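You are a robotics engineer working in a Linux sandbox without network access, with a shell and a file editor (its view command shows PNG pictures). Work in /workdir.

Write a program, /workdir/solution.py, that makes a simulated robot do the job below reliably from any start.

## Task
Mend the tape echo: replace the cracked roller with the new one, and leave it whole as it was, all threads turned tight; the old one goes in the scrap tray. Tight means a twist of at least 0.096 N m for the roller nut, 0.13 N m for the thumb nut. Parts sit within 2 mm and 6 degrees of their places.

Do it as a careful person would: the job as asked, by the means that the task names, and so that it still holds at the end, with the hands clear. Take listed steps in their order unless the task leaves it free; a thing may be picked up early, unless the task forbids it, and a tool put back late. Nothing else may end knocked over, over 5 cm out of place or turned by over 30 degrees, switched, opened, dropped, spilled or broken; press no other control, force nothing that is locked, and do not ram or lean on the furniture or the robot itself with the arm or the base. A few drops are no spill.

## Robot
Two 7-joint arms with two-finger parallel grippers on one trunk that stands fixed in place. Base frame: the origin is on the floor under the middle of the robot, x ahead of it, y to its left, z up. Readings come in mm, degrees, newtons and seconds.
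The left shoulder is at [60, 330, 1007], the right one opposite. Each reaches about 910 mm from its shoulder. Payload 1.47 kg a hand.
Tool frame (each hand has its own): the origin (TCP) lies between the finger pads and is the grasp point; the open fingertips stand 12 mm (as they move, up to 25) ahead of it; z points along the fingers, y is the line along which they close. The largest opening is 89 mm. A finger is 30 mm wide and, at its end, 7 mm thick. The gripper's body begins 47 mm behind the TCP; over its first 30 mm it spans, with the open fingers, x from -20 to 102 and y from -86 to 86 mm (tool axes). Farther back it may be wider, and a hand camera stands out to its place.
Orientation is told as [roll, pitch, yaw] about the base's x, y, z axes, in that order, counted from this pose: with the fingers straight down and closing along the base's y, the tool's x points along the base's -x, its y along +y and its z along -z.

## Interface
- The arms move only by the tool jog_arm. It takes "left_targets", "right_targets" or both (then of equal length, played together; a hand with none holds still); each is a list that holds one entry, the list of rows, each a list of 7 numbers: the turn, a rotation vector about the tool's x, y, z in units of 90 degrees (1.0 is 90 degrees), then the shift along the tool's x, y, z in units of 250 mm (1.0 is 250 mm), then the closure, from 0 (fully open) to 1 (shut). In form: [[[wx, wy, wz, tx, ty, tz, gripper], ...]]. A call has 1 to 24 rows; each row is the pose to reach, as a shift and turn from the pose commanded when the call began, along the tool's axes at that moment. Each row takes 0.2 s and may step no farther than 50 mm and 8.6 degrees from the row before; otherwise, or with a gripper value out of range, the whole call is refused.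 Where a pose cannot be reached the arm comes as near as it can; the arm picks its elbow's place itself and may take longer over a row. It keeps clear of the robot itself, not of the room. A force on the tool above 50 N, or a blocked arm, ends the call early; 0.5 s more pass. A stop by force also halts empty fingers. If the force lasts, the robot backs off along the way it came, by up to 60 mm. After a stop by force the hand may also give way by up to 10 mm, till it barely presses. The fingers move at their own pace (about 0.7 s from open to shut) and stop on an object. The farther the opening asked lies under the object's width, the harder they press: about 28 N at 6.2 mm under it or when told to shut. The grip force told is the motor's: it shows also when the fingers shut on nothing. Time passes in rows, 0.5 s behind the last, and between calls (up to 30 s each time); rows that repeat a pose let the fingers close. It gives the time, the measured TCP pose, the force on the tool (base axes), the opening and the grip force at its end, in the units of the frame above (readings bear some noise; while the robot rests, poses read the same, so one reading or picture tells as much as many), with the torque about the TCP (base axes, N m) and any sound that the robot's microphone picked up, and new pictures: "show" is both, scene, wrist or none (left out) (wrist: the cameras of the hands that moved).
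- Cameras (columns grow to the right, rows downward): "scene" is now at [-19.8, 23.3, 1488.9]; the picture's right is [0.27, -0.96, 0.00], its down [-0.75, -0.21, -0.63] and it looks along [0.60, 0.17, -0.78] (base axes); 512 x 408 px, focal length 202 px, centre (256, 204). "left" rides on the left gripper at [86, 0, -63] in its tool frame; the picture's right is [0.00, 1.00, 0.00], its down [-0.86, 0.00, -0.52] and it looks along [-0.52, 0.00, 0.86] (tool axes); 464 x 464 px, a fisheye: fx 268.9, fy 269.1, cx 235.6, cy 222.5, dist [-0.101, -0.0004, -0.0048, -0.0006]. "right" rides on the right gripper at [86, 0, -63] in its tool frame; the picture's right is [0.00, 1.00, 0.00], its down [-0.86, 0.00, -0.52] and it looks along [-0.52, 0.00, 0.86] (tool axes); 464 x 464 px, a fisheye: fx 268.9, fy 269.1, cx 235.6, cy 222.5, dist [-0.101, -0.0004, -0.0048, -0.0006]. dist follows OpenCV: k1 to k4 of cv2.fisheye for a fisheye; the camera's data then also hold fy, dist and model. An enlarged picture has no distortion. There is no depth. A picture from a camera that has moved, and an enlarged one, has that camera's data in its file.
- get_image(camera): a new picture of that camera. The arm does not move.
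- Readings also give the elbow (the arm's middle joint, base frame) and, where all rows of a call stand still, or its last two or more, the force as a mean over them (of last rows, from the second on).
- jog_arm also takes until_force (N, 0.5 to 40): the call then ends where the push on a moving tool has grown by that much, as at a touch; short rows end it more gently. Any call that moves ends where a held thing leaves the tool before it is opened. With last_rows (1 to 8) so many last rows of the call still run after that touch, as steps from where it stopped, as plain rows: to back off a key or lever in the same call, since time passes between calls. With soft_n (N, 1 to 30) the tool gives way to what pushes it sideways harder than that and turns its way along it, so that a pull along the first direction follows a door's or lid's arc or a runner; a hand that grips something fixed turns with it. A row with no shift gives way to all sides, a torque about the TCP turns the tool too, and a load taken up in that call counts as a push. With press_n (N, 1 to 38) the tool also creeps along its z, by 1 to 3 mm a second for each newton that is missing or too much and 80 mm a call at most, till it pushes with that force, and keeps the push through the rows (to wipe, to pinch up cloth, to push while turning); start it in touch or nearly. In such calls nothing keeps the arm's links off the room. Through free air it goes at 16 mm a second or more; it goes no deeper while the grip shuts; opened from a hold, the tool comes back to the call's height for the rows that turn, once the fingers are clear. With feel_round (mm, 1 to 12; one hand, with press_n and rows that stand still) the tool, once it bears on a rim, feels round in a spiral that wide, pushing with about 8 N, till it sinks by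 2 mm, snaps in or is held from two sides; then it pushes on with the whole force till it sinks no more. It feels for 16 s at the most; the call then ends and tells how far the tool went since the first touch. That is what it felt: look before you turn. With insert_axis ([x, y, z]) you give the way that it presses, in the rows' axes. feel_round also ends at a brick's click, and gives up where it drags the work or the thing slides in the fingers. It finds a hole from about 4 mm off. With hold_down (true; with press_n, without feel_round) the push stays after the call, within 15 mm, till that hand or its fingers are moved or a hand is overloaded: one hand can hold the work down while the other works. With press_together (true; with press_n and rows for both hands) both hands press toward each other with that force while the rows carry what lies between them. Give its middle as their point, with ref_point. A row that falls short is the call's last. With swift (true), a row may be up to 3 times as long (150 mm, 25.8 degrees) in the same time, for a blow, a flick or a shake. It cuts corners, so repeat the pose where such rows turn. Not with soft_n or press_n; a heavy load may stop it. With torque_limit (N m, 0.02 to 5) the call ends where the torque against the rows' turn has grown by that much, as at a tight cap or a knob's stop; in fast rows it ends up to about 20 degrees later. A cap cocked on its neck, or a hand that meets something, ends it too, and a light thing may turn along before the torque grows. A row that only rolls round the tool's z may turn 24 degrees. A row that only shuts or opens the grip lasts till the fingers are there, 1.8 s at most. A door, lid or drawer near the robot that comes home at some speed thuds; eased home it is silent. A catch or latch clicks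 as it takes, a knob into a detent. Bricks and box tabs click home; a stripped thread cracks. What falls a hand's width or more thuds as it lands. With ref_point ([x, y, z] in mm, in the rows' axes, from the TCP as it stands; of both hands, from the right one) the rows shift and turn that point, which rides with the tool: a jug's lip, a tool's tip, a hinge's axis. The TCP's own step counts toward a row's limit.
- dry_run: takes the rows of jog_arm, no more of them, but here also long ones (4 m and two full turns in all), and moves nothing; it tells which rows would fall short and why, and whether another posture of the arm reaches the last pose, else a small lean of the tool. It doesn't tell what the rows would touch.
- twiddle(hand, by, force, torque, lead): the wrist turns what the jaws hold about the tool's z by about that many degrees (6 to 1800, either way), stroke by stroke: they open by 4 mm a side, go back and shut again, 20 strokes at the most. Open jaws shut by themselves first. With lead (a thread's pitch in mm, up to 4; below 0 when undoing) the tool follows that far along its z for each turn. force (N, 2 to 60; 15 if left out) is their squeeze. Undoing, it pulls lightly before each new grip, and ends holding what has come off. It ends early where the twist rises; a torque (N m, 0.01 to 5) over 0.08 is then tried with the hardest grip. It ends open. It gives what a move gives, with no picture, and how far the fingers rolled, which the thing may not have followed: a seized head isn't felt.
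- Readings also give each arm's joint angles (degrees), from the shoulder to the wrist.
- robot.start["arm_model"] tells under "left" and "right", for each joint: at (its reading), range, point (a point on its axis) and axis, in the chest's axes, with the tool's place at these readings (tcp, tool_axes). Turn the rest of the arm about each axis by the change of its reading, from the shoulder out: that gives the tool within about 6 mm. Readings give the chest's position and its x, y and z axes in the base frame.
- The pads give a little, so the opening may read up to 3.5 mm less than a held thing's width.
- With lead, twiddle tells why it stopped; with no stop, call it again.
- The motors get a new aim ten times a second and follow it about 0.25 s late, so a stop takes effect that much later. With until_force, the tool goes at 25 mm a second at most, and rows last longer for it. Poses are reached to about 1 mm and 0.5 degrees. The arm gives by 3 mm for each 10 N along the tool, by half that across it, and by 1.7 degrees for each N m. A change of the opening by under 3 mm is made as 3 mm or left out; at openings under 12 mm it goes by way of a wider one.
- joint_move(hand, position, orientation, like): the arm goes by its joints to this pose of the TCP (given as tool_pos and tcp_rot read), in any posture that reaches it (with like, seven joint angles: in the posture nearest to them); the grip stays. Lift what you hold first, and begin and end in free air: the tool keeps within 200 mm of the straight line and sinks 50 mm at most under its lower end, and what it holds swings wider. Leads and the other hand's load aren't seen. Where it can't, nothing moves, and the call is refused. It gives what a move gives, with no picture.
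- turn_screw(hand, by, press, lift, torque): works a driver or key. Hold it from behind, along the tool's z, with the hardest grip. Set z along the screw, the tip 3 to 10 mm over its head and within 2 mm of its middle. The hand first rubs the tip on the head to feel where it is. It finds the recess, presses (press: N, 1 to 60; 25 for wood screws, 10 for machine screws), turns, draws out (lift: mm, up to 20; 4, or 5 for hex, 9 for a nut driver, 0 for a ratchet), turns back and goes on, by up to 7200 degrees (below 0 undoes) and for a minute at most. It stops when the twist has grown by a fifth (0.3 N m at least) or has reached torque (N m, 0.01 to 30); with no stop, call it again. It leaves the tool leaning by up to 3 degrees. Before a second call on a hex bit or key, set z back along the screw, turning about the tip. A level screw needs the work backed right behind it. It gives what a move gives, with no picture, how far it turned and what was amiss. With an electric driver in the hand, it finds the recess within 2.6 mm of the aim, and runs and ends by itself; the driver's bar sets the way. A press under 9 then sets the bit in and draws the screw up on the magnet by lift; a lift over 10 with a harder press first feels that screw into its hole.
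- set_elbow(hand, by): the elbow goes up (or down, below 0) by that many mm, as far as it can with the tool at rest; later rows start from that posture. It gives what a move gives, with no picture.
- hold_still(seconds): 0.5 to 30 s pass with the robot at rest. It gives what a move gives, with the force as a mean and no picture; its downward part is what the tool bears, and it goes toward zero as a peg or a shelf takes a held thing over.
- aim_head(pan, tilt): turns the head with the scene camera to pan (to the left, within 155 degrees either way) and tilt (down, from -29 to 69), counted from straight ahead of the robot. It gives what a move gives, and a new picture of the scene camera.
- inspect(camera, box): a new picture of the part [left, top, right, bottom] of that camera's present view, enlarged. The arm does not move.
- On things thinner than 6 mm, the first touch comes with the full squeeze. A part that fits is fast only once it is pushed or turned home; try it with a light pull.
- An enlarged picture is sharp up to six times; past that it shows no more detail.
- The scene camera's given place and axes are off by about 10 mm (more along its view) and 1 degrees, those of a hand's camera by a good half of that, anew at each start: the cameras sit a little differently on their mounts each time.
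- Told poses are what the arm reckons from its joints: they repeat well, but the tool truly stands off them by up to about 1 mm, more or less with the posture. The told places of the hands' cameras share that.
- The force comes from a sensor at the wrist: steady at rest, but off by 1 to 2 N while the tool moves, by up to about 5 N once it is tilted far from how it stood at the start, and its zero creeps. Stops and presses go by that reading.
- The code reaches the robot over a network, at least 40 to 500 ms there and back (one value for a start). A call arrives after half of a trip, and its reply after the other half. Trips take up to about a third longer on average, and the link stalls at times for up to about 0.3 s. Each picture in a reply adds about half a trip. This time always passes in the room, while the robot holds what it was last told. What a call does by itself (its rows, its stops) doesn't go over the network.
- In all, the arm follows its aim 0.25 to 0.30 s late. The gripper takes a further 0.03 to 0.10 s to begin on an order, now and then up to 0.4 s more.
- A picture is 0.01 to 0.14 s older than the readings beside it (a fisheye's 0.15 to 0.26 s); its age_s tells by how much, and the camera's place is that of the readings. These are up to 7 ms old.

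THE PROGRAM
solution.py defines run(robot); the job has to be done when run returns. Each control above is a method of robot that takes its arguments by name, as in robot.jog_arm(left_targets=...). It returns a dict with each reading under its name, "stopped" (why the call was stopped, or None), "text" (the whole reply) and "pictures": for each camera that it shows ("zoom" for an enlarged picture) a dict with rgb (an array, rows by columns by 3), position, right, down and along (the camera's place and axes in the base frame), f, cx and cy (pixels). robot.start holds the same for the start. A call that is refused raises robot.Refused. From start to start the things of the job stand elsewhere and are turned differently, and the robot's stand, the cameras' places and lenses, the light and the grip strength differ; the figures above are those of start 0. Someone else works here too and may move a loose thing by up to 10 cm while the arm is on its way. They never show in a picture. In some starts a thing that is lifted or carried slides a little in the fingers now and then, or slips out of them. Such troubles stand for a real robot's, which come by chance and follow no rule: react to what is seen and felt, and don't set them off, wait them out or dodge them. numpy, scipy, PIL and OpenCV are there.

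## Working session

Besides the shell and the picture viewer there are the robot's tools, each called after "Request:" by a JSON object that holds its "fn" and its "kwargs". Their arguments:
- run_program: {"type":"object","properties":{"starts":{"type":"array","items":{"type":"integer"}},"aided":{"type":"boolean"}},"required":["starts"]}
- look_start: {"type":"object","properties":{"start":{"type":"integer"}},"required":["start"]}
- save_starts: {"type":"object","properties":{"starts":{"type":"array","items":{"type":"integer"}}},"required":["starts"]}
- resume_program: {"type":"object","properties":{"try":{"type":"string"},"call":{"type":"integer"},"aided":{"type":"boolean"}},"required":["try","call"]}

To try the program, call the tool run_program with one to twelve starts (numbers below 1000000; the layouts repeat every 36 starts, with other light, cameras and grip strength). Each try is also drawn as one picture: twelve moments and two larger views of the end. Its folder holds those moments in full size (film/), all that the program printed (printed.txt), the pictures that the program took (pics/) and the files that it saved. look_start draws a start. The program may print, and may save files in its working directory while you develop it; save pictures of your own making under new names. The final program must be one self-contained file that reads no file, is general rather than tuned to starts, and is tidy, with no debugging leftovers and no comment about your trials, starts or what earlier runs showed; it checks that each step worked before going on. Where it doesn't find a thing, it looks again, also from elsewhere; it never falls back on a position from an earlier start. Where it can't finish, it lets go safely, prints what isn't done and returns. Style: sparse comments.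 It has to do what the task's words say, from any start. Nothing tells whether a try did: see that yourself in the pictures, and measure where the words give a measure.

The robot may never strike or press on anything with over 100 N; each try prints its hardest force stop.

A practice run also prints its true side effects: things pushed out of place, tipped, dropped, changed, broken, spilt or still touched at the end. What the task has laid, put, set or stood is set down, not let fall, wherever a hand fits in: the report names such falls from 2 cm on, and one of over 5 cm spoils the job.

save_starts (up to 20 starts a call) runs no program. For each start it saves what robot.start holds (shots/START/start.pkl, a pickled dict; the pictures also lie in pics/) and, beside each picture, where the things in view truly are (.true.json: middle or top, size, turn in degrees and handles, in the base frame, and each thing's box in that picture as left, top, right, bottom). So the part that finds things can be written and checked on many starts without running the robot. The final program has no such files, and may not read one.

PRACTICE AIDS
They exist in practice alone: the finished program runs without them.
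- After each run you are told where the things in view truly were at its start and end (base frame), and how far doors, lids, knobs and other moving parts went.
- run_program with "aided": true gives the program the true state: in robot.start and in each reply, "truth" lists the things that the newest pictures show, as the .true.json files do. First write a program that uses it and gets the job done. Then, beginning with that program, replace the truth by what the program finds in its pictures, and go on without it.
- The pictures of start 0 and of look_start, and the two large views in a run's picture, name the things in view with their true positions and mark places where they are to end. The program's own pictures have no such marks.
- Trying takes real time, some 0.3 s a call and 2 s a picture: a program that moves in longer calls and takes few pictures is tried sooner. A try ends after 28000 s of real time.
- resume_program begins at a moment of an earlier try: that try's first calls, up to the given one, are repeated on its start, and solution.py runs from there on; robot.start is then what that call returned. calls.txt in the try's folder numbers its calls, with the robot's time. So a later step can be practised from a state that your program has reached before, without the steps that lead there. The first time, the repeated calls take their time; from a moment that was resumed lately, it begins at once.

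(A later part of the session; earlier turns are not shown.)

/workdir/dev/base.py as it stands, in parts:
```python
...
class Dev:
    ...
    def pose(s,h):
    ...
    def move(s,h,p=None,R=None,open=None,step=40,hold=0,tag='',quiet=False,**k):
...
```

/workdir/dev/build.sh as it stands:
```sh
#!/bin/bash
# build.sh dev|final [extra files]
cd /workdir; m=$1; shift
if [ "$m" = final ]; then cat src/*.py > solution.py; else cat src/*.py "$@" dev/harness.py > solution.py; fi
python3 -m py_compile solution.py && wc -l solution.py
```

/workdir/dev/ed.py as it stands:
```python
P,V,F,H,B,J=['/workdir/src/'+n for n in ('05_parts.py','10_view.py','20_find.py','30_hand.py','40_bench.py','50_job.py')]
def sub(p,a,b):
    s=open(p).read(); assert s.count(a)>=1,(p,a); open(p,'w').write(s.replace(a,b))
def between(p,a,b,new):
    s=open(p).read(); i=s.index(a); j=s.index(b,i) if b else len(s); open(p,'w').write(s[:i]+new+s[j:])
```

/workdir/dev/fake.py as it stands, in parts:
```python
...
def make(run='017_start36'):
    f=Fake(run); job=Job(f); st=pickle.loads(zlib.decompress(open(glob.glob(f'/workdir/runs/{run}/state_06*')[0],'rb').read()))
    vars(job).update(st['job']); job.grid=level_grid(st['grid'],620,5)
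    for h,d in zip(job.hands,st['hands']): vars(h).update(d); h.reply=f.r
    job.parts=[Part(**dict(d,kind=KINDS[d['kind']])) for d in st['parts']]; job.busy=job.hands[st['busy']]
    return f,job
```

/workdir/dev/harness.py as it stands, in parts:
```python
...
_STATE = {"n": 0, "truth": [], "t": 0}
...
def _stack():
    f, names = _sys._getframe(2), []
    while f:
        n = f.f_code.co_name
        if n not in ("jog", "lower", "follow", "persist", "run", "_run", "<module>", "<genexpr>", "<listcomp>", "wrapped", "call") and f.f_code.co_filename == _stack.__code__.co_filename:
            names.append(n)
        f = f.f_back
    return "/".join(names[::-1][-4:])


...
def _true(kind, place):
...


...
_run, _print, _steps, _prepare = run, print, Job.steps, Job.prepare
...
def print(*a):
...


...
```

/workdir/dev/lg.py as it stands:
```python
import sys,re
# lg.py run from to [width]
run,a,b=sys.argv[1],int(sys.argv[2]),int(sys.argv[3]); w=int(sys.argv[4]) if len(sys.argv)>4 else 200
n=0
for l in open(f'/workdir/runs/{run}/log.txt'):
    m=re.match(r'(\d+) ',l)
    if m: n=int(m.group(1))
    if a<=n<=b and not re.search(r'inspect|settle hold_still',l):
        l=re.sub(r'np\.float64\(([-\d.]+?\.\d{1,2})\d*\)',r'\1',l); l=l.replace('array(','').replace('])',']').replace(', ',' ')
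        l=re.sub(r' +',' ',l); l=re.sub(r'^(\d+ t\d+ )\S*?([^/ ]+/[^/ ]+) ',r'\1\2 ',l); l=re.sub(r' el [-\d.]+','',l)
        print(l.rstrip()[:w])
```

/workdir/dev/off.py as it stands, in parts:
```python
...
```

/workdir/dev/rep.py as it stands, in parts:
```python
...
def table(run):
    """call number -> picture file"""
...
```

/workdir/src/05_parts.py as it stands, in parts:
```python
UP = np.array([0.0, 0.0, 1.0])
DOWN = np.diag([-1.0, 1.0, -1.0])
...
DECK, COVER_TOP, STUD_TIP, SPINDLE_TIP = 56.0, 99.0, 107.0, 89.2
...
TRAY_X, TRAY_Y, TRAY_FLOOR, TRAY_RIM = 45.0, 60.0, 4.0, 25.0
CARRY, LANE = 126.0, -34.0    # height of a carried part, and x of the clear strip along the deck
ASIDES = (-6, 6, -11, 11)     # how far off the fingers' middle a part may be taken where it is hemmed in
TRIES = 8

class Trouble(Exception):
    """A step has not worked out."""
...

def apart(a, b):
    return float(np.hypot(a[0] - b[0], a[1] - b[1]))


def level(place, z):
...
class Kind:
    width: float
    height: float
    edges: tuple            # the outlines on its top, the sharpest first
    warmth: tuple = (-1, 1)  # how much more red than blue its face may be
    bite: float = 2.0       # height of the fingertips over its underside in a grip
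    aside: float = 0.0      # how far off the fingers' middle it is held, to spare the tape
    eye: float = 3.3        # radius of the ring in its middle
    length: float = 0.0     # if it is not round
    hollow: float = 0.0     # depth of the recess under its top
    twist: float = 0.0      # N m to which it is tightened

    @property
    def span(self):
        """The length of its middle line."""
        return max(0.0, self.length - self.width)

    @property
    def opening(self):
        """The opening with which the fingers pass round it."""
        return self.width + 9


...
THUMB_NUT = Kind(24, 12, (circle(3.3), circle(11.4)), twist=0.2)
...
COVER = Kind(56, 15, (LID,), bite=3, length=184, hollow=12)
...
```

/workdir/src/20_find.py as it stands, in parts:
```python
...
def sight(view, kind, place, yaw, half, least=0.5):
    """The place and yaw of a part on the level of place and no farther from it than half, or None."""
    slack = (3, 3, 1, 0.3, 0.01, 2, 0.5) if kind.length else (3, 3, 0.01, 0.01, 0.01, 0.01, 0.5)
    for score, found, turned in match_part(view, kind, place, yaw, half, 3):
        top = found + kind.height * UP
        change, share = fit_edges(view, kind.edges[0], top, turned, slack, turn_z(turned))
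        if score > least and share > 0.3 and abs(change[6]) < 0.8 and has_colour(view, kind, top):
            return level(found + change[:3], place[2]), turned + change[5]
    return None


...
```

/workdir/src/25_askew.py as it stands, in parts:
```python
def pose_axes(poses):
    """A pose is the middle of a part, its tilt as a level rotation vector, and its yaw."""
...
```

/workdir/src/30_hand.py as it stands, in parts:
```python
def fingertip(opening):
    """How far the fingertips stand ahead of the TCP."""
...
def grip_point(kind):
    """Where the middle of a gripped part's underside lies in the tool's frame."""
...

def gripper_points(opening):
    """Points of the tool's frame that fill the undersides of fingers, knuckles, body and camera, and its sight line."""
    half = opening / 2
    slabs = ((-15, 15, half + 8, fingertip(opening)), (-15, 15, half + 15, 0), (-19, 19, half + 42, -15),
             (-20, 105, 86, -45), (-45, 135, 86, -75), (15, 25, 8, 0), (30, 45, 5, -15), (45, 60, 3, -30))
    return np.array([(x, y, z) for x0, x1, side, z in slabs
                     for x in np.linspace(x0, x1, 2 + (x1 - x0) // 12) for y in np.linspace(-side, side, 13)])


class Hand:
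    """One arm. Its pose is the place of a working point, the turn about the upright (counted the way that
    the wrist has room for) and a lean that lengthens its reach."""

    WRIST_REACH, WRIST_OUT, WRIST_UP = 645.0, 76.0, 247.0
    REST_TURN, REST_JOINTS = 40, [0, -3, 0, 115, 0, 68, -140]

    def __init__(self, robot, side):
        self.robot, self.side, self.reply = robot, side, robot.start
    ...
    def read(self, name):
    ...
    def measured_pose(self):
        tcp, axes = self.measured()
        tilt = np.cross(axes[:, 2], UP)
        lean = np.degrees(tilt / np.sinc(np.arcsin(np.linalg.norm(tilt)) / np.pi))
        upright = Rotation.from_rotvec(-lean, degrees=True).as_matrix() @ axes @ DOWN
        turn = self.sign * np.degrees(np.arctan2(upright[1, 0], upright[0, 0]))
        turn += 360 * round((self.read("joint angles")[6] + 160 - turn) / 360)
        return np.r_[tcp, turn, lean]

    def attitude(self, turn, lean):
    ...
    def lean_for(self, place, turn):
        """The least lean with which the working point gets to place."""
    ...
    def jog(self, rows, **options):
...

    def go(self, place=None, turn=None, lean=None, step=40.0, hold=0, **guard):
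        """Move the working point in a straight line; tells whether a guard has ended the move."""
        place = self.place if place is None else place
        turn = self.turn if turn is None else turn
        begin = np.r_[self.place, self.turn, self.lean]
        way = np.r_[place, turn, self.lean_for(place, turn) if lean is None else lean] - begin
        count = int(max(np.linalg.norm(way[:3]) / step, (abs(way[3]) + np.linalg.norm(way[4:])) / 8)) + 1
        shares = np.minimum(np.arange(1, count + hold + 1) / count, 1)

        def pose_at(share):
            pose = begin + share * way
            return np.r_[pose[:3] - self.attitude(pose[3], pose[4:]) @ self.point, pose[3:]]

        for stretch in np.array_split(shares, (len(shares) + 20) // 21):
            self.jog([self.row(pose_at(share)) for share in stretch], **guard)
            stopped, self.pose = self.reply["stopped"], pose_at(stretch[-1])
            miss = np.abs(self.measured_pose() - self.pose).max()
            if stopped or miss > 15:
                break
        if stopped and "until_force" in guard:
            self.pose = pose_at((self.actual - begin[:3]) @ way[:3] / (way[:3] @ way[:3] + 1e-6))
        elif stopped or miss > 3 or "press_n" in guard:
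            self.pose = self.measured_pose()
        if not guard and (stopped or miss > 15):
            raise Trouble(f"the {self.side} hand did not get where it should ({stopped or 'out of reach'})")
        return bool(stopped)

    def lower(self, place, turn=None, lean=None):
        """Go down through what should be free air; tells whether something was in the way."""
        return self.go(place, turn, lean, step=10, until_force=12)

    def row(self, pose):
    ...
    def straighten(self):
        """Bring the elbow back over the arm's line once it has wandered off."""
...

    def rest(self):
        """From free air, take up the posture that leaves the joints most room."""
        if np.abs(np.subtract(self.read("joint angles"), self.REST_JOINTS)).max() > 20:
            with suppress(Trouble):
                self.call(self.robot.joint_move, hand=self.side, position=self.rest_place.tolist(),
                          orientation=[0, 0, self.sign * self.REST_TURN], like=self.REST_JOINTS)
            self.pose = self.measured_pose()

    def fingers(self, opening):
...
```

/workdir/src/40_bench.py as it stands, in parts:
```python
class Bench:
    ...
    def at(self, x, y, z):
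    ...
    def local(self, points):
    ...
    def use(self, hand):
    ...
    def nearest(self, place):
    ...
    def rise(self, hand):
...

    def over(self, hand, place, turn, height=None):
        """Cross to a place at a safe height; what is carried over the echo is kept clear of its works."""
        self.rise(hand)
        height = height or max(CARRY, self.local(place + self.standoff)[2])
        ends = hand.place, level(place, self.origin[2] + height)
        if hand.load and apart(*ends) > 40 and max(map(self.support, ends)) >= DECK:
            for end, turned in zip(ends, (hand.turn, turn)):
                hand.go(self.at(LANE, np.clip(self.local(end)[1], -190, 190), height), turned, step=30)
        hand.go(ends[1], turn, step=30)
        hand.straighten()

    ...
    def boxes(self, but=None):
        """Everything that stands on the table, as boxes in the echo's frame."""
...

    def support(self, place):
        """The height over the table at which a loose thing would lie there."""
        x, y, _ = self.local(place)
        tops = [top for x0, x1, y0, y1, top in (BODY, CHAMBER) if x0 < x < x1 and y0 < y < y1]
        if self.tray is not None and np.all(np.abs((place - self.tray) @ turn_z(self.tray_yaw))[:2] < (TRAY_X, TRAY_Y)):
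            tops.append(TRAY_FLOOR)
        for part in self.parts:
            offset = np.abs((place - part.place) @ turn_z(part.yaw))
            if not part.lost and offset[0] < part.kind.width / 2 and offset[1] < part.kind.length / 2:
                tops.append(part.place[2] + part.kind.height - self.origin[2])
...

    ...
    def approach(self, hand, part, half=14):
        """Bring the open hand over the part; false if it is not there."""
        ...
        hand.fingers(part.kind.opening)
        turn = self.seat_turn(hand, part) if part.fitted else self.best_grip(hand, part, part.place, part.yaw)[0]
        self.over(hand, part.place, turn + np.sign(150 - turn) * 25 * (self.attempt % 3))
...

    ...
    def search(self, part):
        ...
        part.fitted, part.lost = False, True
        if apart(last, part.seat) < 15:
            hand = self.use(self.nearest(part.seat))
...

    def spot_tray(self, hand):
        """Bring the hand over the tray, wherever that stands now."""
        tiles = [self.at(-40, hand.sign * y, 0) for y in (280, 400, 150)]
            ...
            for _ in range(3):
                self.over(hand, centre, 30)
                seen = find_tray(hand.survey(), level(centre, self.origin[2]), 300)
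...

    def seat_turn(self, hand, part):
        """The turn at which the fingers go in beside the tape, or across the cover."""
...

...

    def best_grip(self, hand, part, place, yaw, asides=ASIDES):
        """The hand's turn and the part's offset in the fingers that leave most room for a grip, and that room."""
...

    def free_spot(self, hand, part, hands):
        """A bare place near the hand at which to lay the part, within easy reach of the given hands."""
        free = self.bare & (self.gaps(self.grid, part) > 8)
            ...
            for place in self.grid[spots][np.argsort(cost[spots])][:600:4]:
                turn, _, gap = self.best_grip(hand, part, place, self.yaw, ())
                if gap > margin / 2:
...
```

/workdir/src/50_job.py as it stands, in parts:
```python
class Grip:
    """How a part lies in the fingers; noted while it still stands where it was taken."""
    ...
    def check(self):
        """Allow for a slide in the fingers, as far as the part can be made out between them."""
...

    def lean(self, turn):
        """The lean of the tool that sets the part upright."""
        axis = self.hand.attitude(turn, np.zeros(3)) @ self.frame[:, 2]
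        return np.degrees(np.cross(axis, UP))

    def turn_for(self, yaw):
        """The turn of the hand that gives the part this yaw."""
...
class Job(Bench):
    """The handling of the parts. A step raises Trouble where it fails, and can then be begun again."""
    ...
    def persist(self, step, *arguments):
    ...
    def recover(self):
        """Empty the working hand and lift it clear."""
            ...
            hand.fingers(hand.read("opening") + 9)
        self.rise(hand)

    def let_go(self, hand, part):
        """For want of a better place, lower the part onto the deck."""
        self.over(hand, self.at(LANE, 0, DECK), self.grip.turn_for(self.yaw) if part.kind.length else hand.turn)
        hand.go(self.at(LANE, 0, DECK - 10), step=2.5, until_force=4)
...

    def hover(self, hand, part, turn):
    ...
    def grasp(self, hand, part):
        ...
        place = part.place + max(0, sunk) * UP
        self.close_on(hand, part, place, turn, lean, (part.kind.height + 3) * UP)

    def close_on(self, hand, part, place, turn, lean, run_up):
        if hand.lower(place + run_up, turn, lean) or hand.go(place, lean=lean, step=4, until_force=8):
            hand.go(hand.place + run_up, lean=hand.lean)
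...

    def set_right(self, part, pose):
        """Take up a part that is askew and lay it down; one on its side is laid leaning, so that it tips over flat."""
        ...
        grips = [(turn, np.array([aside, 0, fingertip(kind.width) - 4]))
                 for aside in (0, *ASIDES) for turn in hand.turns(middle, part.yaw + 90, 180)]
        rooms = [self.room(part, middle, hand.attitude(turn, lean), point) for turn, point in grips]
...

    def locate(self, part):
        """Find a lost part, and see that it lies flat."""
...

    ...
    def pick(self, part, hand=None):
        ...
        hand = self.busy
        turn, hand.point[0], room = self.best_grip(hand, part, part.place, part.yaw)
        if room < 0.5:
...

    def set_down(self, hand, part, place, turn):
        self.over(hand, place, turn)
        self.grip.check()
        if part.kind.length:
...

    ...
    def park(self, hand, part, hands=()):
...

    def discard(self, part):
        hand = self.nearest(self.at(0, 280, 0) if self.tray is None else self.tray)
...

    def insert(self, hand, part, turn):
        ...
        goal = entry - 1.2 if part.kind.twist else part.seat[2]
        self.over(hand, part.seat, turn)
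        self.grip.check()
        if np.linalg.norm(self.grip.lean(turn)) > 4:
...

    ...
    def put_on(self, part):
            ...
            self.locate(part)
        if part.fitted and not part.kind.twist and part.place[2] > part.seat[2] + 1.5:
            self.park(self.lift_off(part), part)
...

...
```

View /tmp/m.png

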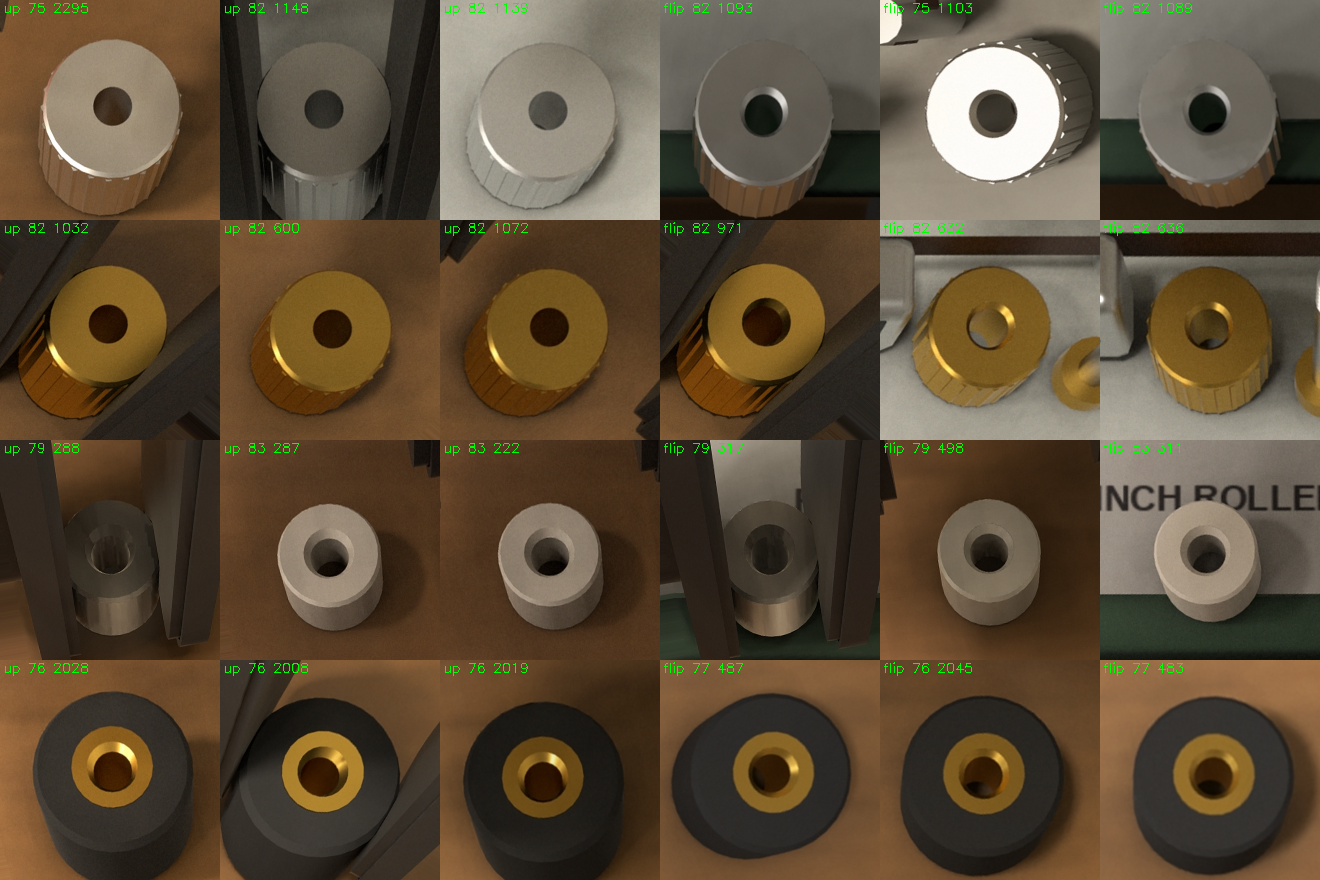

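```bash
cd /workdir
cat > /tmp/e.py <<'E'
exec(open('/workdir/dev/ed.py').read())
between(H,'''    def go(self, place=None''','''    def lower(self''','''    def tool_pose(self, stop):
        return np.r_[stop[:3] - self.attitude(stop[3], stop[4:]) @ self.point, stop[3:]]

    def follow(self, stops, step, hold=0, **guard):
        """Lead the working point through stops (place, turn and lean); tells whether a guard has ended the move."""
        path = [np.r_[self.place, self.pose[3:]]]
        for stop in stops:
            way = stop - path[-1]
            count = int(max(np.linalg.norm(way[:3]) / step, (abs(way[3]) + np.linalg.norm(way[4:])) / 8)) + 1
            path += list(np.linspace(path[-1], stop, count + 1)[1:])
        poses = [self.tool_pose(stop) for stop in path[1:] + path[-1:] * hold]
        for stretch in np.array_split(poses, (len(poses) + 20) // 21):
            self.jog([self.row(pose) for pose in stretch], **guard)
            stopped, self.pose = self.reply["stopped"], stretch[-1]
            miss = np.abs(self.measured_pose() - self.pose).max()
            if stopped or miss > 15:
                break
        if stopped or miss > 3 or "press_n" in guard:
            self.pose = self.measured_pose()
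        if not guard and (stopped or miss > 15):
            raise Trouble(f"the {self.side} hand did not get where it should ({stopped or 'out of reach'})")
        return bool(stopped)

    def go(self, place=None, turn=None, lean=None, step=40.0, **options):
        """Move the working point in a straight line; tells whether a guard has ended the move."""
        place = self.place if place is None else place
        turn = self.turn if turn is None else turn
        begin = np.r_[self.place, self.pose[3:]]
        way = np.r_[place, turn, self.lean_for(place, turn) if lean is None else lean] - begin
        stopped = self.follow([begin + way], step, **options)
        if stopped and "until_force" in options:
            self.pose = self.tool_pose(begin + way * ((self.actual - begin[:3]) @ way[:3]) / (way[:3] @ way[:3] + 1e-6))
        return stopped

''')
between(H,'def gripper_points(','class Hand:','''def gripper_points(opening, sight_line=True):
    """Points of the tool's frame that fill the undersides of fingers, knuckles, body and camera, and its sight line."""
    half = opening / 2
    slabs = [(-15, 15, half + 8, fingertip(opening)), (-15, 15, half + 15, 0), (-19, 19, half + 42, -15),
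             (-20, 105, 86, -45), (-45, 135, 86, -75)]
    if sight_line:
        slabs += [(15, 25, 8, 0), (30, 45, 5, -15), (45, 60, 3, -30)]
    return np.array([(x, y, z) for x0, x1, side, z in slabs
                     for x in np.linspace(x0, x1, 2 + (x1 - x0) // 12) for y in np.linspace(-side, side, 13)])


''')
between(P,'CARRY, LANE =','TRIES = 8','''LANE = -34.0        # x of the clear strip along the deck
HEADROOM = 19.0     # kept over all that the hand or its load passes
CRUISE = STUD_TIP + HEADROOM
''')
sub(P,'''    @property
    def opening(self):''','''    @property
    def asides(self):
        """How far off the fingers' middle it may be taken where it is hemmed in."""
        return [way * offset for offset in (6, 11, *np.arange(20, self.span / 2, 10)) for way in (-1, 1)]

    @property
    def opening(self):''')
between(B,'    def over(self','    def rest(self','''    def over(self, hand, place, turn, height=None):
        """Cross to a place at a safe height."""
        self.rise(hand)
        height = height or max(CRUISE, self.local(place + self.standoff)[2])
        hand.go(level(place, self.origin[2] + height), turn, step=30)
        hand.straighten()

''')
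sub(B,'CARRY','CRUISE')
sub(B,'''    def support(self, place):''','''    def headroom(self, points, but):
        """How far the points have to be raised to keep clear above everything near them."""
        x, y, z = self.local(points).T[..., None]
        x0, x1, y0, y1, top = self.boxes(but).T
        near = (x > x0 - 8) & (x < x1 + 8) & (y > y0 - 8) & (y < y1 + 8)
        return (np.where(near, top, COVER.height) + HEADROOM - z).max()

    def support(self, place):''')
sub(B,'''        if apart(last, part.seat) < 15:''','''        if apart(last, part.seat) < 60:''')
# grips
between(B,'    def best_grip(','    def free_spot(','''    def best_grip(self, hand, part, place, turns=None):
        """The hand's turn and the part's offset in the fingers that leave most room for a grip, and that room.
        With turns given, only these are tried, and with the part held squarely."""
        kind, rated = part.kind, []
        asides = kind.asides if turns is None else []
        if turns is None:
            turns = hand.turns(place, part.yaw + 90, 180) if kind.length else hand.turns(place, self.yaw, 10)
        for aside in (kind.aside, *asides):
            for turn in turns:
                lean = hand.lean_for(place, turn)
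                axes = hand.attitude(turn, lean)
                room = self.room(part, place, axes, [aside, *grip_point(kind)[1:]])
                rated.append((room - 0.02 * abs(turn - 40) - abs(lean @ axes[:, 0]), turn, aside, room))
            roomy = [grip for grip in rated if grip[-1] > 3]
            if roomy:
                return max(roomy)[1:]
        return max(rated, key=lambda grip: grip[-1])[1:]

''')
sub(B,'self.best_grip(hand, part, part.place, part.yaw)[0]','self.best_grip(hand, part, part.place)[0]')
sub(J,'self.best_grip(hand, part, part.place, part.yaw)','self.best_grip(hand, part, part.place)')
sub(B,'''    def free_spot(self, hand, part, hands):
        """A bare place near the hand at which to lay the part, within easy reach of the given hands."""''','''    def free_spot(self, hand, part, hands, turns):
        """A bare place near the hand, within easy reach of the given hands, and a turn at which to lay the part."""''')
sub(B,'self.best_grip(hand, part, place, self.yaw, ())','self.best_grip(hand, part, place, turns or hand.turns(place, self.yaw, 10))')
sub(J,'for aside in (0, *ASIDES)','for aside in (0, *kind.asides)')
# tray spotting goes with the load
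s=open(B).read(); i=s.index('    def spot_tray('); j=s.index('    def seat_turn('); spot=s[i:j]; open(B,'w').write(s[:i]+s[j:])
spot=spot.replace('self.over(hand, centre, 30)','self.carry(hand, level(centre, self.origin[2] + 60), 30)').replace('Bring the hand over','Bring the load over')
sub(J,'    def discard(self',spot+'    def discard(self')
sub(J,'''    def let_go(self, hand, part):''','''    def carry(self, hand, place, turn):
        """Bring the load over a place, low above all that lies between and round the echo's works."""
        part, corners = hand.load, [hand.place, place]
        if apart(*corners) > 40 and max(map(self.support, corners)) >= DECK:
            on_studs = self.local(part.seat)[2] > SPINDLE_TIP - 6
            corners[1:1] = [self.at(LANE, np.clip(self.local(end)[1], -190, 190), 0) for end in corners
                            if not on_studs or apart(end, part.seat) > 10]
        along = np.cumsum([0, *map(apart, corners, corners[1:])])
        shares = np.linspace(0, 1, 2 + int(max(along[-1] / 20, abs(turn - hand.turn) / 7)))
        xs, ys = (np.interp(shares * along[-1], along, values) for values in np.transpose(corners)[:2])
        turns = hand.turn + shares * (turn - hand.turn)
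        outline = np.vstack([gripper_points(part.kind.width, False) - hand.point, self.grip.outline()])
        least = []
        for x, y, turned in zip(xs, ys, turns):
            axes = hand.attitude(turned, hand.lean_for(np.array([x, y, self.origin[2] + DECK]), turned))
            least.append(self.headroom(outline @ axes.T + [x, y, 0], part))
        least[0], least[-1] = max(least[0], hand.place[2]), max(least[-1], (place + self.standoff)[2])
        rows = np.arange(len(shares))
        zs = (least - 20 * np.maximum(np.abs(rows - rows[:, None]) - 1, 0)).max(1)
        stops = np.column_stack([xs, ys, zs, turns])
        hand.follow([np.r_[stop, hand.lean_for(stop[:3], stop[3])] for stop in stops], 30)
        hand.straighten()

    def let_go(self, hand, part):''')
sub(J,'self.over(hand, self.at(LANE, 0, DECK), self.grip','self.carry(hand, self.at(LANE, 0, DECK), self.grip')
sub(J,'''        self.over(hand, place, turn)
        self.grip.check()''','''        self.carry(hand, place, turn)
        self.grip.check()''')
sub(J,'''        self.over(hand, part.seat, turn)
        self.grip.check()''','''        self.carry(hand, part.seat, turn)
        self.grip.check()''')
sub(J,'''        self.rise(hand)
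        place, turn = self.free_spot(hand, part, [hand, *hands])
        self.set_down(hand, part, place, turn if np.linalg.norm(self.grip.lean(turn)) < 25 else 180)
''','''        steep = np.linalg.norm(self.grip.lean(hand.turn)) > 25
        turns = [self.grip.turn_for(self.yaw)] if part.kind.length else [180] * int(steep)
        self.set_down(hand, part, *self.free_spot(hand, part, [hand, *hands], turns))
''')
sub(J,'''    def lean(self, turn):''','''    def outline(self):
        """Points that fill the part's underside, from its middle along the tool's axes."""
        x, y = np.meshgrid(np.linspace(-0.5, 0.5, 5) * self.kind.width,
                           np.linspace(-0.5, 0.5, 15) * (self.kind.width + self.kind.span))
        return np.stack([x, y, 0 * x], -1).reshape(-1, 3) @ self.frame.T

    def lean(self, turn):''')
sub(J,'''        if part.fitted and not part.kind.twist and part.place[2] > part.seat[2] + 1.5:''','''        if part.fitted and not part.kind.twist:''')
sub(F,'if score > least and share > 0.3 and','if score > least and (share > 0.3 or score > 0.85) and')
E
python3 /tmp/e.py; grep -n "CARRY\|ASIDES" src/*.py; awk 'length>120{print FILENAME": "$0}' src/*.py; dev/build.sh dev
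```

```text
1561 solution.py
```

```bash
cd /workdir; cat > /tmp/e.py <<'E'
exec(open('/workdir/dev/ed.py').read())
between(J,'            on_studs =','        along =','''            corners[1:1] = [self.at(LANE, np.clip(self.local(end)[1], -190, 190), 0) for end in corners
                            if part.kind not in (THUMB_NUT, COVER) or apart(end, part.seat) > 10]
''')
sub(P,'''def apart(a, b):''','''def righting(axis):
    """The rotation vector, in degrees, that sets an axis upright."""
    hinge = np.cross(axis, UP)
    return np.degrees(hinge / np.sinc(np.arccos(np.clip(axis[2], -1, 1)) / np.pi))


def apart(a, b):''')
sub(H,'''        tilt = np.cross(axes[:, 2], UP)
        lean = np.degrees(tilt / np.sinc(np.arcsin(np.linalg.norm(tilt)) / np.pi))
''','''        lean = -righting(-axes[:, 2])
''')
sub(J,'''        axis = self.hand.attitude(turn, np.zeros(3)) @ self.frame[:, 2]
        return np.degrees(np.cross(axis, UP))
''','''        return righting(self.hand.attitude(turn, np.zeros(3)) @ self.frame[:, 2])
''')
between(J,'    def set_right(','    def locate(','''    def tip_over(self, hand, part, lean, depth):
        """Lay the part down with the hand leaning that far, camera up; its middle is then depth over the table."""
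        hand.load, self.grip = part, Grip(hand, part)
        self.grip.frame = Rotation.from_euler("y", 180 - lean, degrees=True).as_matrix()
        hand.point = hand.point - depth * self.grip.frame[:, 2]
        self.park(hand, part)

    def set_right(self, part, pose):
        """Take up a part that is askew and lay it down; one on its side is laid leaning, so that it tips over flat."""
        kind, middle, axes = part.kind, pose[:3], pose_axes(pose)
        hand, tilt = self.use(self.nearest(middle)), -righting(axes[:, 2] * np.sign(axes[2, 2]))
        angle = np.linalg.norm(tilt)
        part.yaw = pose[5] if kind.length else np.degrees(np.arctan2(tilt[1], tilt[0]))
        lean = hand.lean_for(middle, 180) if angle > 50 else tilt * min(1, 30 / angle)
        turns = sorted(hand.turns(middle, part.yaw + 90, 180), key=lambda turn: abs(turn - 170))
        grips = [(turn, np.array([aside, 0, fingertip(kind.width) - 4]))
                 for aside in (0, *kind.asides) for turn in turns]
        rooms = [self.room(part, middle, hand.attitude(turn, lean), point) for turn, point in grips]
        if max(rooms) < 0.5:
            raise Trouble(f"the fingers have no room beside the {part.name}")
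        turn, hand.point = grips[np.minimum(rooms, 4).argmax()]
        hand.fingers(kind.opening)
        self.over(hand, middle, turn)
        self.close_on(hand, part, middle, turn, lean, 30)
        if angle > 50:
            self.tip_over(hand, part, 40, max(0.35 * (kind.width + kind.height), 0.65 * (20 + hand.point[0])))
            return
        hand.load, self.grip = part, Grip(hand, part, tilt=tilt)
        hand.point = hand.point - kind.height / 2 * self.grip.frame[:, 2]
        hand.go(hand.place + 30 * UP, lean=lean, step=8)
        self.park(hand, part)

    def stand_on_rim(self, nut):
        """Turn a nut a quarter over, so that it will be set right with its other face up."""
        hand = self.use(self.nearest(nut.place))
        if not self.approach(hand, nut):
            raise Trouble(f"the {nut.name} is no longer where it was")
        self.hover(hand, nut, self.best_grip(hand, nut, nut.place)[0])
        lean = 18 * np.cross(UP, hand.attitude(hand.turn, np.zeros(3))[:, 0])
        hand.point = np.array([0, 0, fingertip(nut.kind.width) + 0.5])
        self.close_on(hand, nut, nut.place + nut.kind.height / 2 * UP, hand.turn, lean, 20)
        self.tip_over(hand, nut, 58, nut.kind.width / 2 + 1)

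''')
sub(J,'''        self.close_on(hand, part, place, turn, lean, (part.kind.height + 3) * UP)

    def close_on(self, hand, part, place, turn, lean, run_up):
''','''        self.close_on(hand, part, place, turn, lean, (part.kind.height + 3) * UP)

    def close_on(self, hand, part, place, turn, lean, run_up):
''')
sub(J,'self.close_on(hand, part, middle, turn, lean, 30)','self.close_on(hand, part, middle, turn, lean, -30 * hand.attitude(turn, lean)[:, 2])')
sub(J,'hand.turn, lean, 20)','hand.turn, lean, 20 * UP)')
E
python3 /tmp/e.py; awk 'length>120{print FILENAME": "$0}' src/*.py
cat > dev/flip.py <<'E'

_MAX_TROUBLES = 30
_steps0 = Job.steps
def _steps_flip(job):
    def flip(nut):
        for k in range(3):
            job.attempt = 0
            try:
                job.stand_on_rim(nut); nut.lost = True
                _print("on rim", _STATE["n"], _true(nut.kind, nut.place))
                job.persist(job.take_off, nut)
            except Trouble as t:
                _print("flip trouble", _STATE["n"], t); job.recover()
            _print("flipped", _STATE["n"], _true(nut.kind, nut.place))
            for i in range(2):
                try:
                    job.put_on(nut); _print("ON", _STATE["n"], _true(nut.kind, nut.place)); return
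                except Trouble as t:
                    _print("not on", _STATE["n"], t); job.recover()
    p = job.parts
    s = _steps0(job)
    return s[:4] + [("flip", flip, p[3]), s[9], ("flip", flip, p[1])]
Job.steps = _steps_flip
E
dev/build.sh dev dev/flip.py
cat > /tmp/t.py <<'E'
exec(open('/workdir/dev/fake.py').read())
f,job=make('020_start47')
rows=[]
j0=f.jog_arm
def j(**k):
    side='left' if 'left_targets' in k else 'right'; r=f.r
    A=Rotation.from_euler('xyz',r[side+'_tcp_rot'],degrees=True).as_matrix()@DOWN
    R=np.array(k[side+'_targets'][0]); rows.extend(job.local(r[side+'_tool_pos']+R[:,3:6]@A.T*250-[0,0,27]))
    d=np.linalg.norm(np.diff(np.vstack([np.zeros(3),R[:,3:6]]),axis=0),axis=1).max()*250; assert d<50,d
    return j0(**k)
f.jog_arm=j
for p in job.parts: print(p.name, job.local(p.place).round())
import time
for i,t0,t1 in ((6,40,180),(4,0,180),(2,90,90),(0,60,290)):
    p=job.parts[i]; h=job.nearest(p.seat); h.load=None; job.busy=h; h.point=grip_point(p.kind); f.width=p.kind.width
    h.go(p.place+15*UP,t0); h.fingers(0); h.load=p; job.grip=Grip(h,p); rows.clear(); t=time.time()
    job.carry(h,p.seat,t1); print(p.name,len(rows),round(time.time()-t,2),' '.join('%d,%d,%d'%tuple(r) for r in rows[::2])); h.load=None
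    p.place=p.seat
p=job.parts[3]; h=job.nearest(p.place); job.busy=h; f.width=21; f.log.clear()
job.measure=lambda *a: True
try: job.stand_on_rim(p)
except Trouble as t: print(t)
for l in f.log: print(l)
E
python3 /tmp/t.py
```

```text
1605 solution.py
left thumb nut [-95. 205.   0.]
right thumb nut [-104. -180.    0.]
head cover [-84. 466.   0.]
roller nut [-115.   85.    0.]
spacer collar [ 22. 420.   0.]
cracked roller [ 15. 282.   4.]
new roller [-111. -247.    0.]Traceback (most recent call last):
  File "/tmp/t.py", line 16, in <module>
    h.go(p.place+15*UP,t0); h.fingers(0); h.load=p; job.grip=Grip(h,p); rows.clear(); t=time.time()
    ~~~~^^^^^^^^^^^^^^^^^^
  File "<string>", line 560, in go
  File "<string>", line 551, in follow
Trouble: the left hand did not get where it should (out of reach)
```

```bash
cd /workdir; sed -i 's/vars(h).update(d); h.reply=f.r/vars(h).update(d); h.reply=f.r; h.pose=h.measured_pose()/' dev/fake.py; python3 /tmp/t.py 2>&1 | tail -22
```

```text
roller nut [-115.   85.    0.]
spacer collar [ 22. 420.   0.]
cracked roller [ 15. 282.   4.]
new roller [-111. -247.    0.]
new roller 22 0.03 -106,-243,38 -85,-225,38 -63,-208,38 -42,-191,59 -34,-168,79 -35,-140,84 -36,-112,103 -37,-85,123 -38,-58,123 -38,-31,113 -18,-24,113
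spacer collar 27 0.03 21,420,34 12,384,42 4,347,44 -4,311,44 -13,274,44 -22,238,44 -31,202,55 -34,165,75 -34,127,104 -33,90,124 -33,53,124 -33,15,91 -33,-21,108 0,-24,109
head cover 25 0.03 -84,465,31 -77,427,31 -70,388,41 -63,349,41 -56,310,41 -48,272,52 -41,233,83 -34,194,123 -27,155,123 -21,116,123 -14,78,123 -7,39,123 0,0,123
left thumb nut 34 0.04 -95,204,34 -84,202,54 -73,199,54 -63,196,46 -52,194,46 -41,191,54 -33,186,73 -29,176,75 -26,165,75 -23,155,76 -20,144,84 -17,133,96 -14,123,116 -11,112,124 -8,102,126 -5,91,126 -1,80,134
('l', array([640., 156., 901.]), array([  0.,   0., -70.]), 30)
('l', array([581., 160., 897.]), array([  0.,   0., 141.]), 30)
('l', array([525., 165., 893.]), array([0., 0., 0.]), 30)
('l', array([525., 165., 802.]), array([0., 0., 0.]), 30)
('l', array([517., 165., 789.]), array([  0., -18.,   0.]), 30)
('l', array([517., 165., 769.]), array([ -0., -18.,   0.]), 30)
('l', array([517., 165., 769.]), array([ -0., -18.,   0.]), 21)
('l', array([537., 211., 825.]), array([-0.,  0., 83.]), 21)
('l', array([550., 285., 815.]), array([  0.,   0., 180.]), 21)
('l', array([518., 285., 795.]), array([   0.,   58., -180.]), 21)
('l', array([518., 285., 771.]), array([   0.,   58., -180.]), 21)
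('l', array([518., 285., 759.]), array([   0.,   58., -180.]), 21)
('l', array([518., 285., 759.]), array([   0.,   58., -180.]), 30)
('l', array([550., 285., 801.]), array([   0.,    0., -180.]), 30)
```

```bash
cd /workdir; sed -i 's/^LANE = -34.0 /LANE = -38.0 /' src/05_parts.py; sed -i 's/near = (x > x0 - 8) & (x < x1 + 8) & (y > y0 - 8) & (y < y1 + 8)/near = (x > x0 - 7) \& (x < x1 + 7) \& (y > y0 - 7) \& (y < y1 + 7)/' src/40_bench.py; grep -n "near = " src/40_bench.py; sed -i 's/"jog", "lower", "follow"/"jog", "lower", "follow", "_jog_slip"/' dev/harness.py; dev/build.sh dev dev/flip.py
```

```text
99:        near = (x > x0 - 7) & (x < x1 + 7) & (y > y0 - 7) & (y < y1 + 7)
1605 solution.py
```

Request:
{"fn": "run_program", "kwargs": {"starts": [43,44,47,46], "aided": true}}

```text
start 43: the program ran to its end; ended at 1942 s after 655 calls; force stops 0; side effects: none; picture: runs/022_start43/film.png
truly, at the start (base frame, mm): new roller middle [530.0, -260.0, 747.0], turned 117.0 degrees; head cover middle [640.0, -70.0, 831.0], turned -90.0 degrees; thumb nut middle [640.0, 5.0, 845.0], turned -90.0 degrees; thumb nut middle [640.0, -145.0, 845.0], turned -90.0 degrees; echo scrap top [655.0, 210.0, 744.0], turned -90.0 degrees; scrap tray middle [655.0, 210.0, 752.0], turned -90.0 degrees
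truly, at the end (base frame, mm): new roller middle [530.0, -260.0, 747.0], turned 117.0 degrees; head cover middle [640.0, -71.0, 831.0], turned -91.0 degrees; thumb nut middle [541.0, 136.0, 746.0], turned 78.0 degrees; thumb nut middle [640.0, -145.0, 845.0], turned 69.0 degrees; echo scrap top [655.0, 210.0, 744.0], turned -90.0 degrees; scrap tray middle [655.0, 210.0, 752.0], turned -90.0 degrees; tape echo middle [679.0, -70.0, 793.0], turned -90.0 degrees
on rim 205 ([672.0, -380.0, 750.0], 90, 90.0)
flipped 241 None
not on 264 the roller nut has not caught its thread
not on 298 the roller nut has not caught its thread
on rim 329 ([672.0, -382.0, 750.0], 90, -88.0)
flipped 366 ([667.0, -379.0, 745.0], 0, -162.0)
ON 408 ([640.0, -95.0, 827.0], 0, -100.0)
on rim 450 ([629.0, -299.0, 751.0], 90, 90.0)
flipped 487 ([612.0, -300.0, 746.0], 180, 90.0)
not on 510 the right thumb nut has not caught its thread
not on 544 the right thumb nut has not caught its thread
on rim 573 ([630.0, -303.0, 751.0], 90, -91.0)
flipped 610 ([616.0, -304.0, 746.0], 0, -125.0)
ON 653 ([640.0, -145.0, 845.0], 0, 69.0)
#655 t1942 The roller is replaced and the echo is closed.
calls 655 sim 1942.1 real 2454

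start 44: the program ran to its end; ended at 1898 s after 666 calls; force stops 0; side effects: none; picture: runs/022_start44/film.png
truly, at the start (base frame, mm): new roller middle [571.0, -97.0, 747.0], turned -32.0 degrees; head cover middle [690.0, 80.0, 831.0], turned -90.0 degrees; thumb nut middle [690.0, 155.0, 845.0], turned -90.0 degrees; thumb nut middle [690.0, 5.0, 845.0], turned -90.0 degrees; echo scrap top [705.0, 360.0, 744.0], turned -90.0 degrees
truly, at the end (base frame, mm): new roller middle [571.0, -97.0, 747.0], turned -32.0 degrees; head cover middle [690.0, 80.0, 831.0], turned -91.0 degrees; thumb nut middle [596.0, 285.0, 746.0], turned 158.0 degrees; thumb nut middle [690.0, 5.0, 845.0], turned 3.0 degrees; cracked roller middle [690.0, 55.0, 807.0], turned -93.0 degrees; echo scrap top [705.0, 360.0, 744.0], turned -90.0 degrees; scrap tray middle [705.0, 360.0, 752.0], turned -90.0 degrees; tape echo middle [730.0, 80.0, 793.0], turned -90.0 degrees
on rim 206 ([712.0, 501.0, 750.0], 90, -90.0)
flipped 243 None
not on 266 the roller nut has not caught its thread
not on 300 the roller nut has not caught its thread
on rim 331 ([712.0, 513.0, 750.0], 90, 90.0)
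flipped 369 ([710.0, 510.0, 745.0], 0, 89.0)
ON 412 ([690.0, 55.0, 827.0], 0, -21.0)
on rim 457 ([607.0, 481.0, 751.0], 90, -90.0)
flipped 495 ([603.0, 485.0, 746.0], 180, -89.0)
not on 520 the right thumb nut has not caught its thread
not on 555 the right thumb nut has not caught its thread
on rim 585 ([612.0, 490.0, 751.0], 90, 89.0)
flipped 623 ([602.0, 489.0, 746.0], 0, 126.0)
ON 665 ([690.0, 5.0, 845.0], 0, 3.0)
#666 t1898 The roller is replaced and the echo is closed.
calls 666 sim 1897.5 real 2374

start 47: the program ran to its end; ended at 1994 s after 719 calls; force stops 0; side effects: none; picture: runs/022_start47/film.png
truly, at the start (base frame, mm): new roller middle [529.0, -166.0, 747.0], turned 8.0 degrees; head cover middle [640.0, 80.0, 831.0], turned -90.0 degrees; thumb nut middle [640.0, 155.0, 845.0], turned -90.0 degrees; thumb nut middle [640.0, 5.0, 845.0], turned -90.0 degrees; echo scrap top [655.0, 360.0, 744.0], turned -90.0 degrees; scrap tray middle [655.0, 360.0, 752.0], turned -90.0 degrees; tape echo middle [679.0, 80.0, 793.0], turned -90.0 degrees
truly, at the end (base frame, mm): new roller middle [529.0, -166.0, 747.0], turned 8.0 degrees; head cover middle [640.0, 81.0, 831.0], turned -91.0 degrees; thumb nut middle [541.0, 285.0, 746.0], turned -9.0 degrees; thumb nut middle [640.0, 5.0, 845.0], turned 150.0 degrees; echo scrap top [655.0, 360.0, 744.0], turned -90.0 degrees; scrap tray middle [655.0, 360.0, 752.0], turned -90.0 degrees; tape echo middle [679.0, 80.0, 793.0], turned -90.0 degrees
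on rim 206 ([537.0, 356.0, 750.0], 90, -90.0)
flipped 243 ([533.0, 361.0, 745.0], 180, -54.0)
not on 268 the roller nut has not caught its thread
not on 304 the roller nut has not caught its thread
on rim 335 ([535.0, 360.0, 750.0], 90, 88.0)
flipped 372 ([533.0, 361.0, 745.0], 0, 87.0)
ON 416 ([640.0, 55.0, 827.0], 0, -28.0)
on rim 461 ([621.0, -153.0, 751.0], 90, -90.0)
flipped 499 ([616.0, -154.0, 746.0], 180, -127.0)
not on 548 the right thumb nut has not caught its thread
not on 582 the right thumb nut has not caught its thread
on rim 614 ([620.0, -146.0, 751.0], 90, -90.0)
flipped 651 ([616.0, -149.0, 746.0], 0, -126.0)
ON 718 ([640.0, 5.0, 845.0], 0, 150.0)
#719 t1993 The roller is replaced and the echo is closed.
calls 719 sim 1993.4 real 2471

start 46: the program ran to its end; ended at 1863 s after 736 calls; force stops 0; side effects: none; picture: runs/022_start46/film.png
truly, at the start (base frame, mm): new roller middle [650.0, -259.0, 747.0], turned -112.0 degrees; head cover middle [690.0, -70.0, 831.0], turned -90.0 degrees; thumb nut middle [690.0, 5.0, 845.0], turned -90.0 degrees; thumb nut middle [690.0, -145.0, 845.0], turned -90.0 degrees; cracked roller middle [690.0, -95.0, 807.0], turned -90.0 degrees; echo scrap top [705.0, 210.0, 744.0], turned -90.0 degrees; scrap tray middle [705.0, 210.0, 752.0], turned -90.0 degrees
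truly, at the end (base frame, mm): new roller middle [650.0, -259.0, 747.0], turned -112.0 degrees; head cover middle [690.0, -71.0, 831.0], turned -91.0 degrees; thumb nut middle [597.0, 135.0, 746.0], turned 84.0 degrees; thumb nut middle [724.0, -324.0, 746.0], turned -72.0 degrees; cracked roller middle [690.0, -95.0, 807.0], turned -94.0 degrees; echo scrap top [705.0, 210.0, 744.0], turned -90.0 degrees; scrap tray middle [705.0, 210.0, 752.0], turned -90.0 degrees; tape echo middle [729.0, -70.0, 793.0], turned -90.0 degrees
on rim 206 ([722.0, -401.0, 750.0], 90, -90.0)
flipped 243 None
not on 266 the roller nut has not caught its thread
not on 300 the roller nut has not caught its thread
on rim 331 ([721.0, -402.0, 750.0], 90, 89.0)
flipped 368 ([716.0, -399.0, 745.0], 0, 54.0)
ON 411 ([690.0, -95.0, 827.0], 0, 97.0)
on rim 453 ([723.0, -324.0, 751.0], 90, 90.0)
flipped 489 ([712.0, -330.0, 746.0], 180, 90.0)
not on 513 the right thumb nut has not caught its thread
not on 546 the right thumb nut has not caught its thread
flip trouble 568 the fingers have missed the right thumb nut
flipped 569 ([725.0, -325.0, 746.0], 180, -72.0)
not on 601 the right thumb nut has not caught its thread
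not on 635 the right thumb nut has not caught its thread
flip trouble 657 the fingers have missed the right thumb nut
flipped 658 ([725.0, -324.0, 746.0], 180, -71.0)
not on 690 the right thumb nut has not caught its thread
not on 724 the right thumb nut has not caught its thread
#736 t1863 The roller is replaced and the echo is closed.
calls 736 sim 1862.7 real 2374
```

```bash
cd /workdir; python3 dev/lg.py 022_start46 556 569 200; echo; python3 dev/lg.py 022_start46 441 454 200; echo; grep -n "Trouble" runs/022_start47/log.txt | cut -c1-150
```

```text
 sight thumb nut [ 726.27 -324.91 739.92] -> ([0.04 0.27 0. ] -0.05) scores [0.87 0.28 0.21] swell 0.05 share 0.73 | true ([725.0 -325.0 746.0] 180 -72.0)
557 t1573 rise/go r p [725.2 -324.3 893.0] [0.2 -0.1 179.9] F [-0.2 -0.8 -0.8] Mz -0.01 op 33.2 0.0 j7 -0.2
558 t1574 approach/fingers r p [725.2 -324.2 893.5] [0.2 0.0 179.9] F [0.0 -0.4 -0.3] Mz -0.01 op 33.2 0.2 j7 -0.2
559 t1575 over/go r p [726.4 -324.3 892.8] [0.2 0.0 179.9] F [-0.2 -1.0 -0.4] Mz -0.01 op 33.2 0.0 j7 -0.2
 sight thumb nut [ 726.3 -324.64 739.92] -> ([-0.18 0.31 0. ] -0.05) scores [0.98 0.43 0.22] swell 0.25 share 0.49 | true ([725.0 -325.0 746.0] 180 -72.0)
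562 t1580 hover/go r {'until_force': 12} p [726.2 -324.1 802.3] [0.2 0.0 179.9] F [-0.1 -0.8 -0.5] Mz -0.01 op 33.2 0.0 j7 -0.3
 sight thumb nut [ 726.12 -324.33 739.92] -> ([-0.06 -0.27 0. ] -0.05) scores [0.87 -2.0 -2.0] swell 0.08 share 0.69 | true ([725.0 -325.0 746.0] 180 -72.0)
565 t1583 close_on/go r {'until_force': 12} p [730.4 -324.5 794.0] [-0.1 -11.9 179.9] F [0.0 -0.8 -1.0] Mz -0.04 op 33.2 0.2 j7 0.1
 > right hand out of reach approached as far as the arm can: row 3 (row 3: the arm is stretched; short by 6.0 mm and 6.0 degrees)
566 t1584 close_on/go r {'until_force': 8} p [729.1 -324.1 792.7] [-0.1 -12.3 179.9] F [0.1 -1.1 -0.3] Mz -0.04 op 33.2 0.1 j7 0.1
 > right hand out of reach approached as far as the arm can: row 2 (row 2: the arm is stretched; short by 6.0 mm and 2.0 degrees)
567 t1586 close_on/fingers r p [728.8 -324.1 792.3] [-0.1 -12.3 179.9] F [-0.3 -1.0 -0.4] Mz -0.04 op 0.0 21.6 j7 0.1
568 t1587 close_on/fingers r p [728.8 -324.0 792.2] [-0.1 -12.3 179.9] F [-0.3 -0.8 -0.4] Mz -0.04 op 32.8 0.1 j7 0.1
569 t1589 rise/go r p [723.2 -324.6 890.9] [0.1 0.0 -179.7] F [-0.1 -0.9 0.0] Mz -0.01 op 32.8 0.1 j7 0.1

 sight thumb nut [ 731.23 -314.07 739.92] -> ([-0.29 -0.18 0. ] 0.25) scores [0.99 0.36 0.18] swell 0.03 share 0.99 | true ([730.0 -314.0 746.0] 0 48.0)
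443 t1385 close_on/go r {'until_force': 12} p [735.0 -318.3 792.7] [0.2 -14.0 140.0] F [-0.1 -0.8 0.0] Mz -0.05 op 32.4 0.0 j7 36.7
 > right hand out of reach approached as far as the arm can: row 3 (row 3: the arm is stretched; short by 3.0 mm and 4.0 degrees)
444 t1387 close_on/go r {'until_force': 8} p [735.8 -319.5 773.5] [0.2 -14.1 140.0] F [-0.3 -0.8 -0.3] Mz -0.03 op 32.4 0.0 j7 36.6
445 t1388 close_on/fingers r p [735.9 -318.6 773.3] [0.2 -14.1 140.0] F [-0.3 -0.9 -0.3] Mz -0.03 op 24.0 27.9 j7 36.6
 == free_spot ['right thumb nut'] ([ 725.33 -324.93 739.92] 180)
446 t1391 set_down/carry r p [736.7 -324.3 815.6] [0.0 0.1 179.8] F [0.1 -1.0 -0.5] Mz -0.01 op 24.0 27.9 j7 1.4
 == check [] None ([-11.02 0. 32.5 ] [ 0. -58. 0.])
447 t1393 set_down/go r {'until_force': 12} p [703.3 -324.3 795.7] [-0.1 57.9 179.7] F [0.6 -0.8 -0.8] Mz 0.1 op 24.0 27.9 j7 3.5
448 t1395 set_down/go r {'until_force': 5} p [703.8 -324.1 771.8] [-0.1 57.8 179.7] F [0.2 -0.8 -0.5] Mz 0.1 op 24.0 28.3 j7 1.9
449 t1397 set_down/go r {'until_force': 3} p [703.8 -324.4 768.0] [-0.1 57.8 179.7] F [0.7 -0.8 0.0] Mz 0.11 op 24.0 27.8 j7 1.9
 > stopped in row 5 (right hand): touch
450 t1398 release/fingers r p [703.8 -324.4 768.0] [-0.1 57.8 179.7] F [0.6 -0.7 -0.3] Mz 0.1 op 32.8 0.0 j7 1.9
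451 t1400 release/go r p [736.3 -324.6 809.4] [-0.2 0.0 -179.9] F [0.2 -0.6 -0.1] Mz 0.0 op 32.8 0.1 j7 0.6
 sight thumb nut [ 725.42 -324.46 739.92] -> ([4.17 0.47 0. ] -0.05) scores [0.64 0.28 0.25] swell 0.18 share 0.45 | true ([723.0 -324.0 751.0] 90 90.0)
454 t1403 rise/go r p [736.8 -324.7 897.8] [-0.2 0.0 -179.9] F [-0.2 -1.0 -0.7] Mz -0.01 op 32.8 0.1 j7 0.6
```

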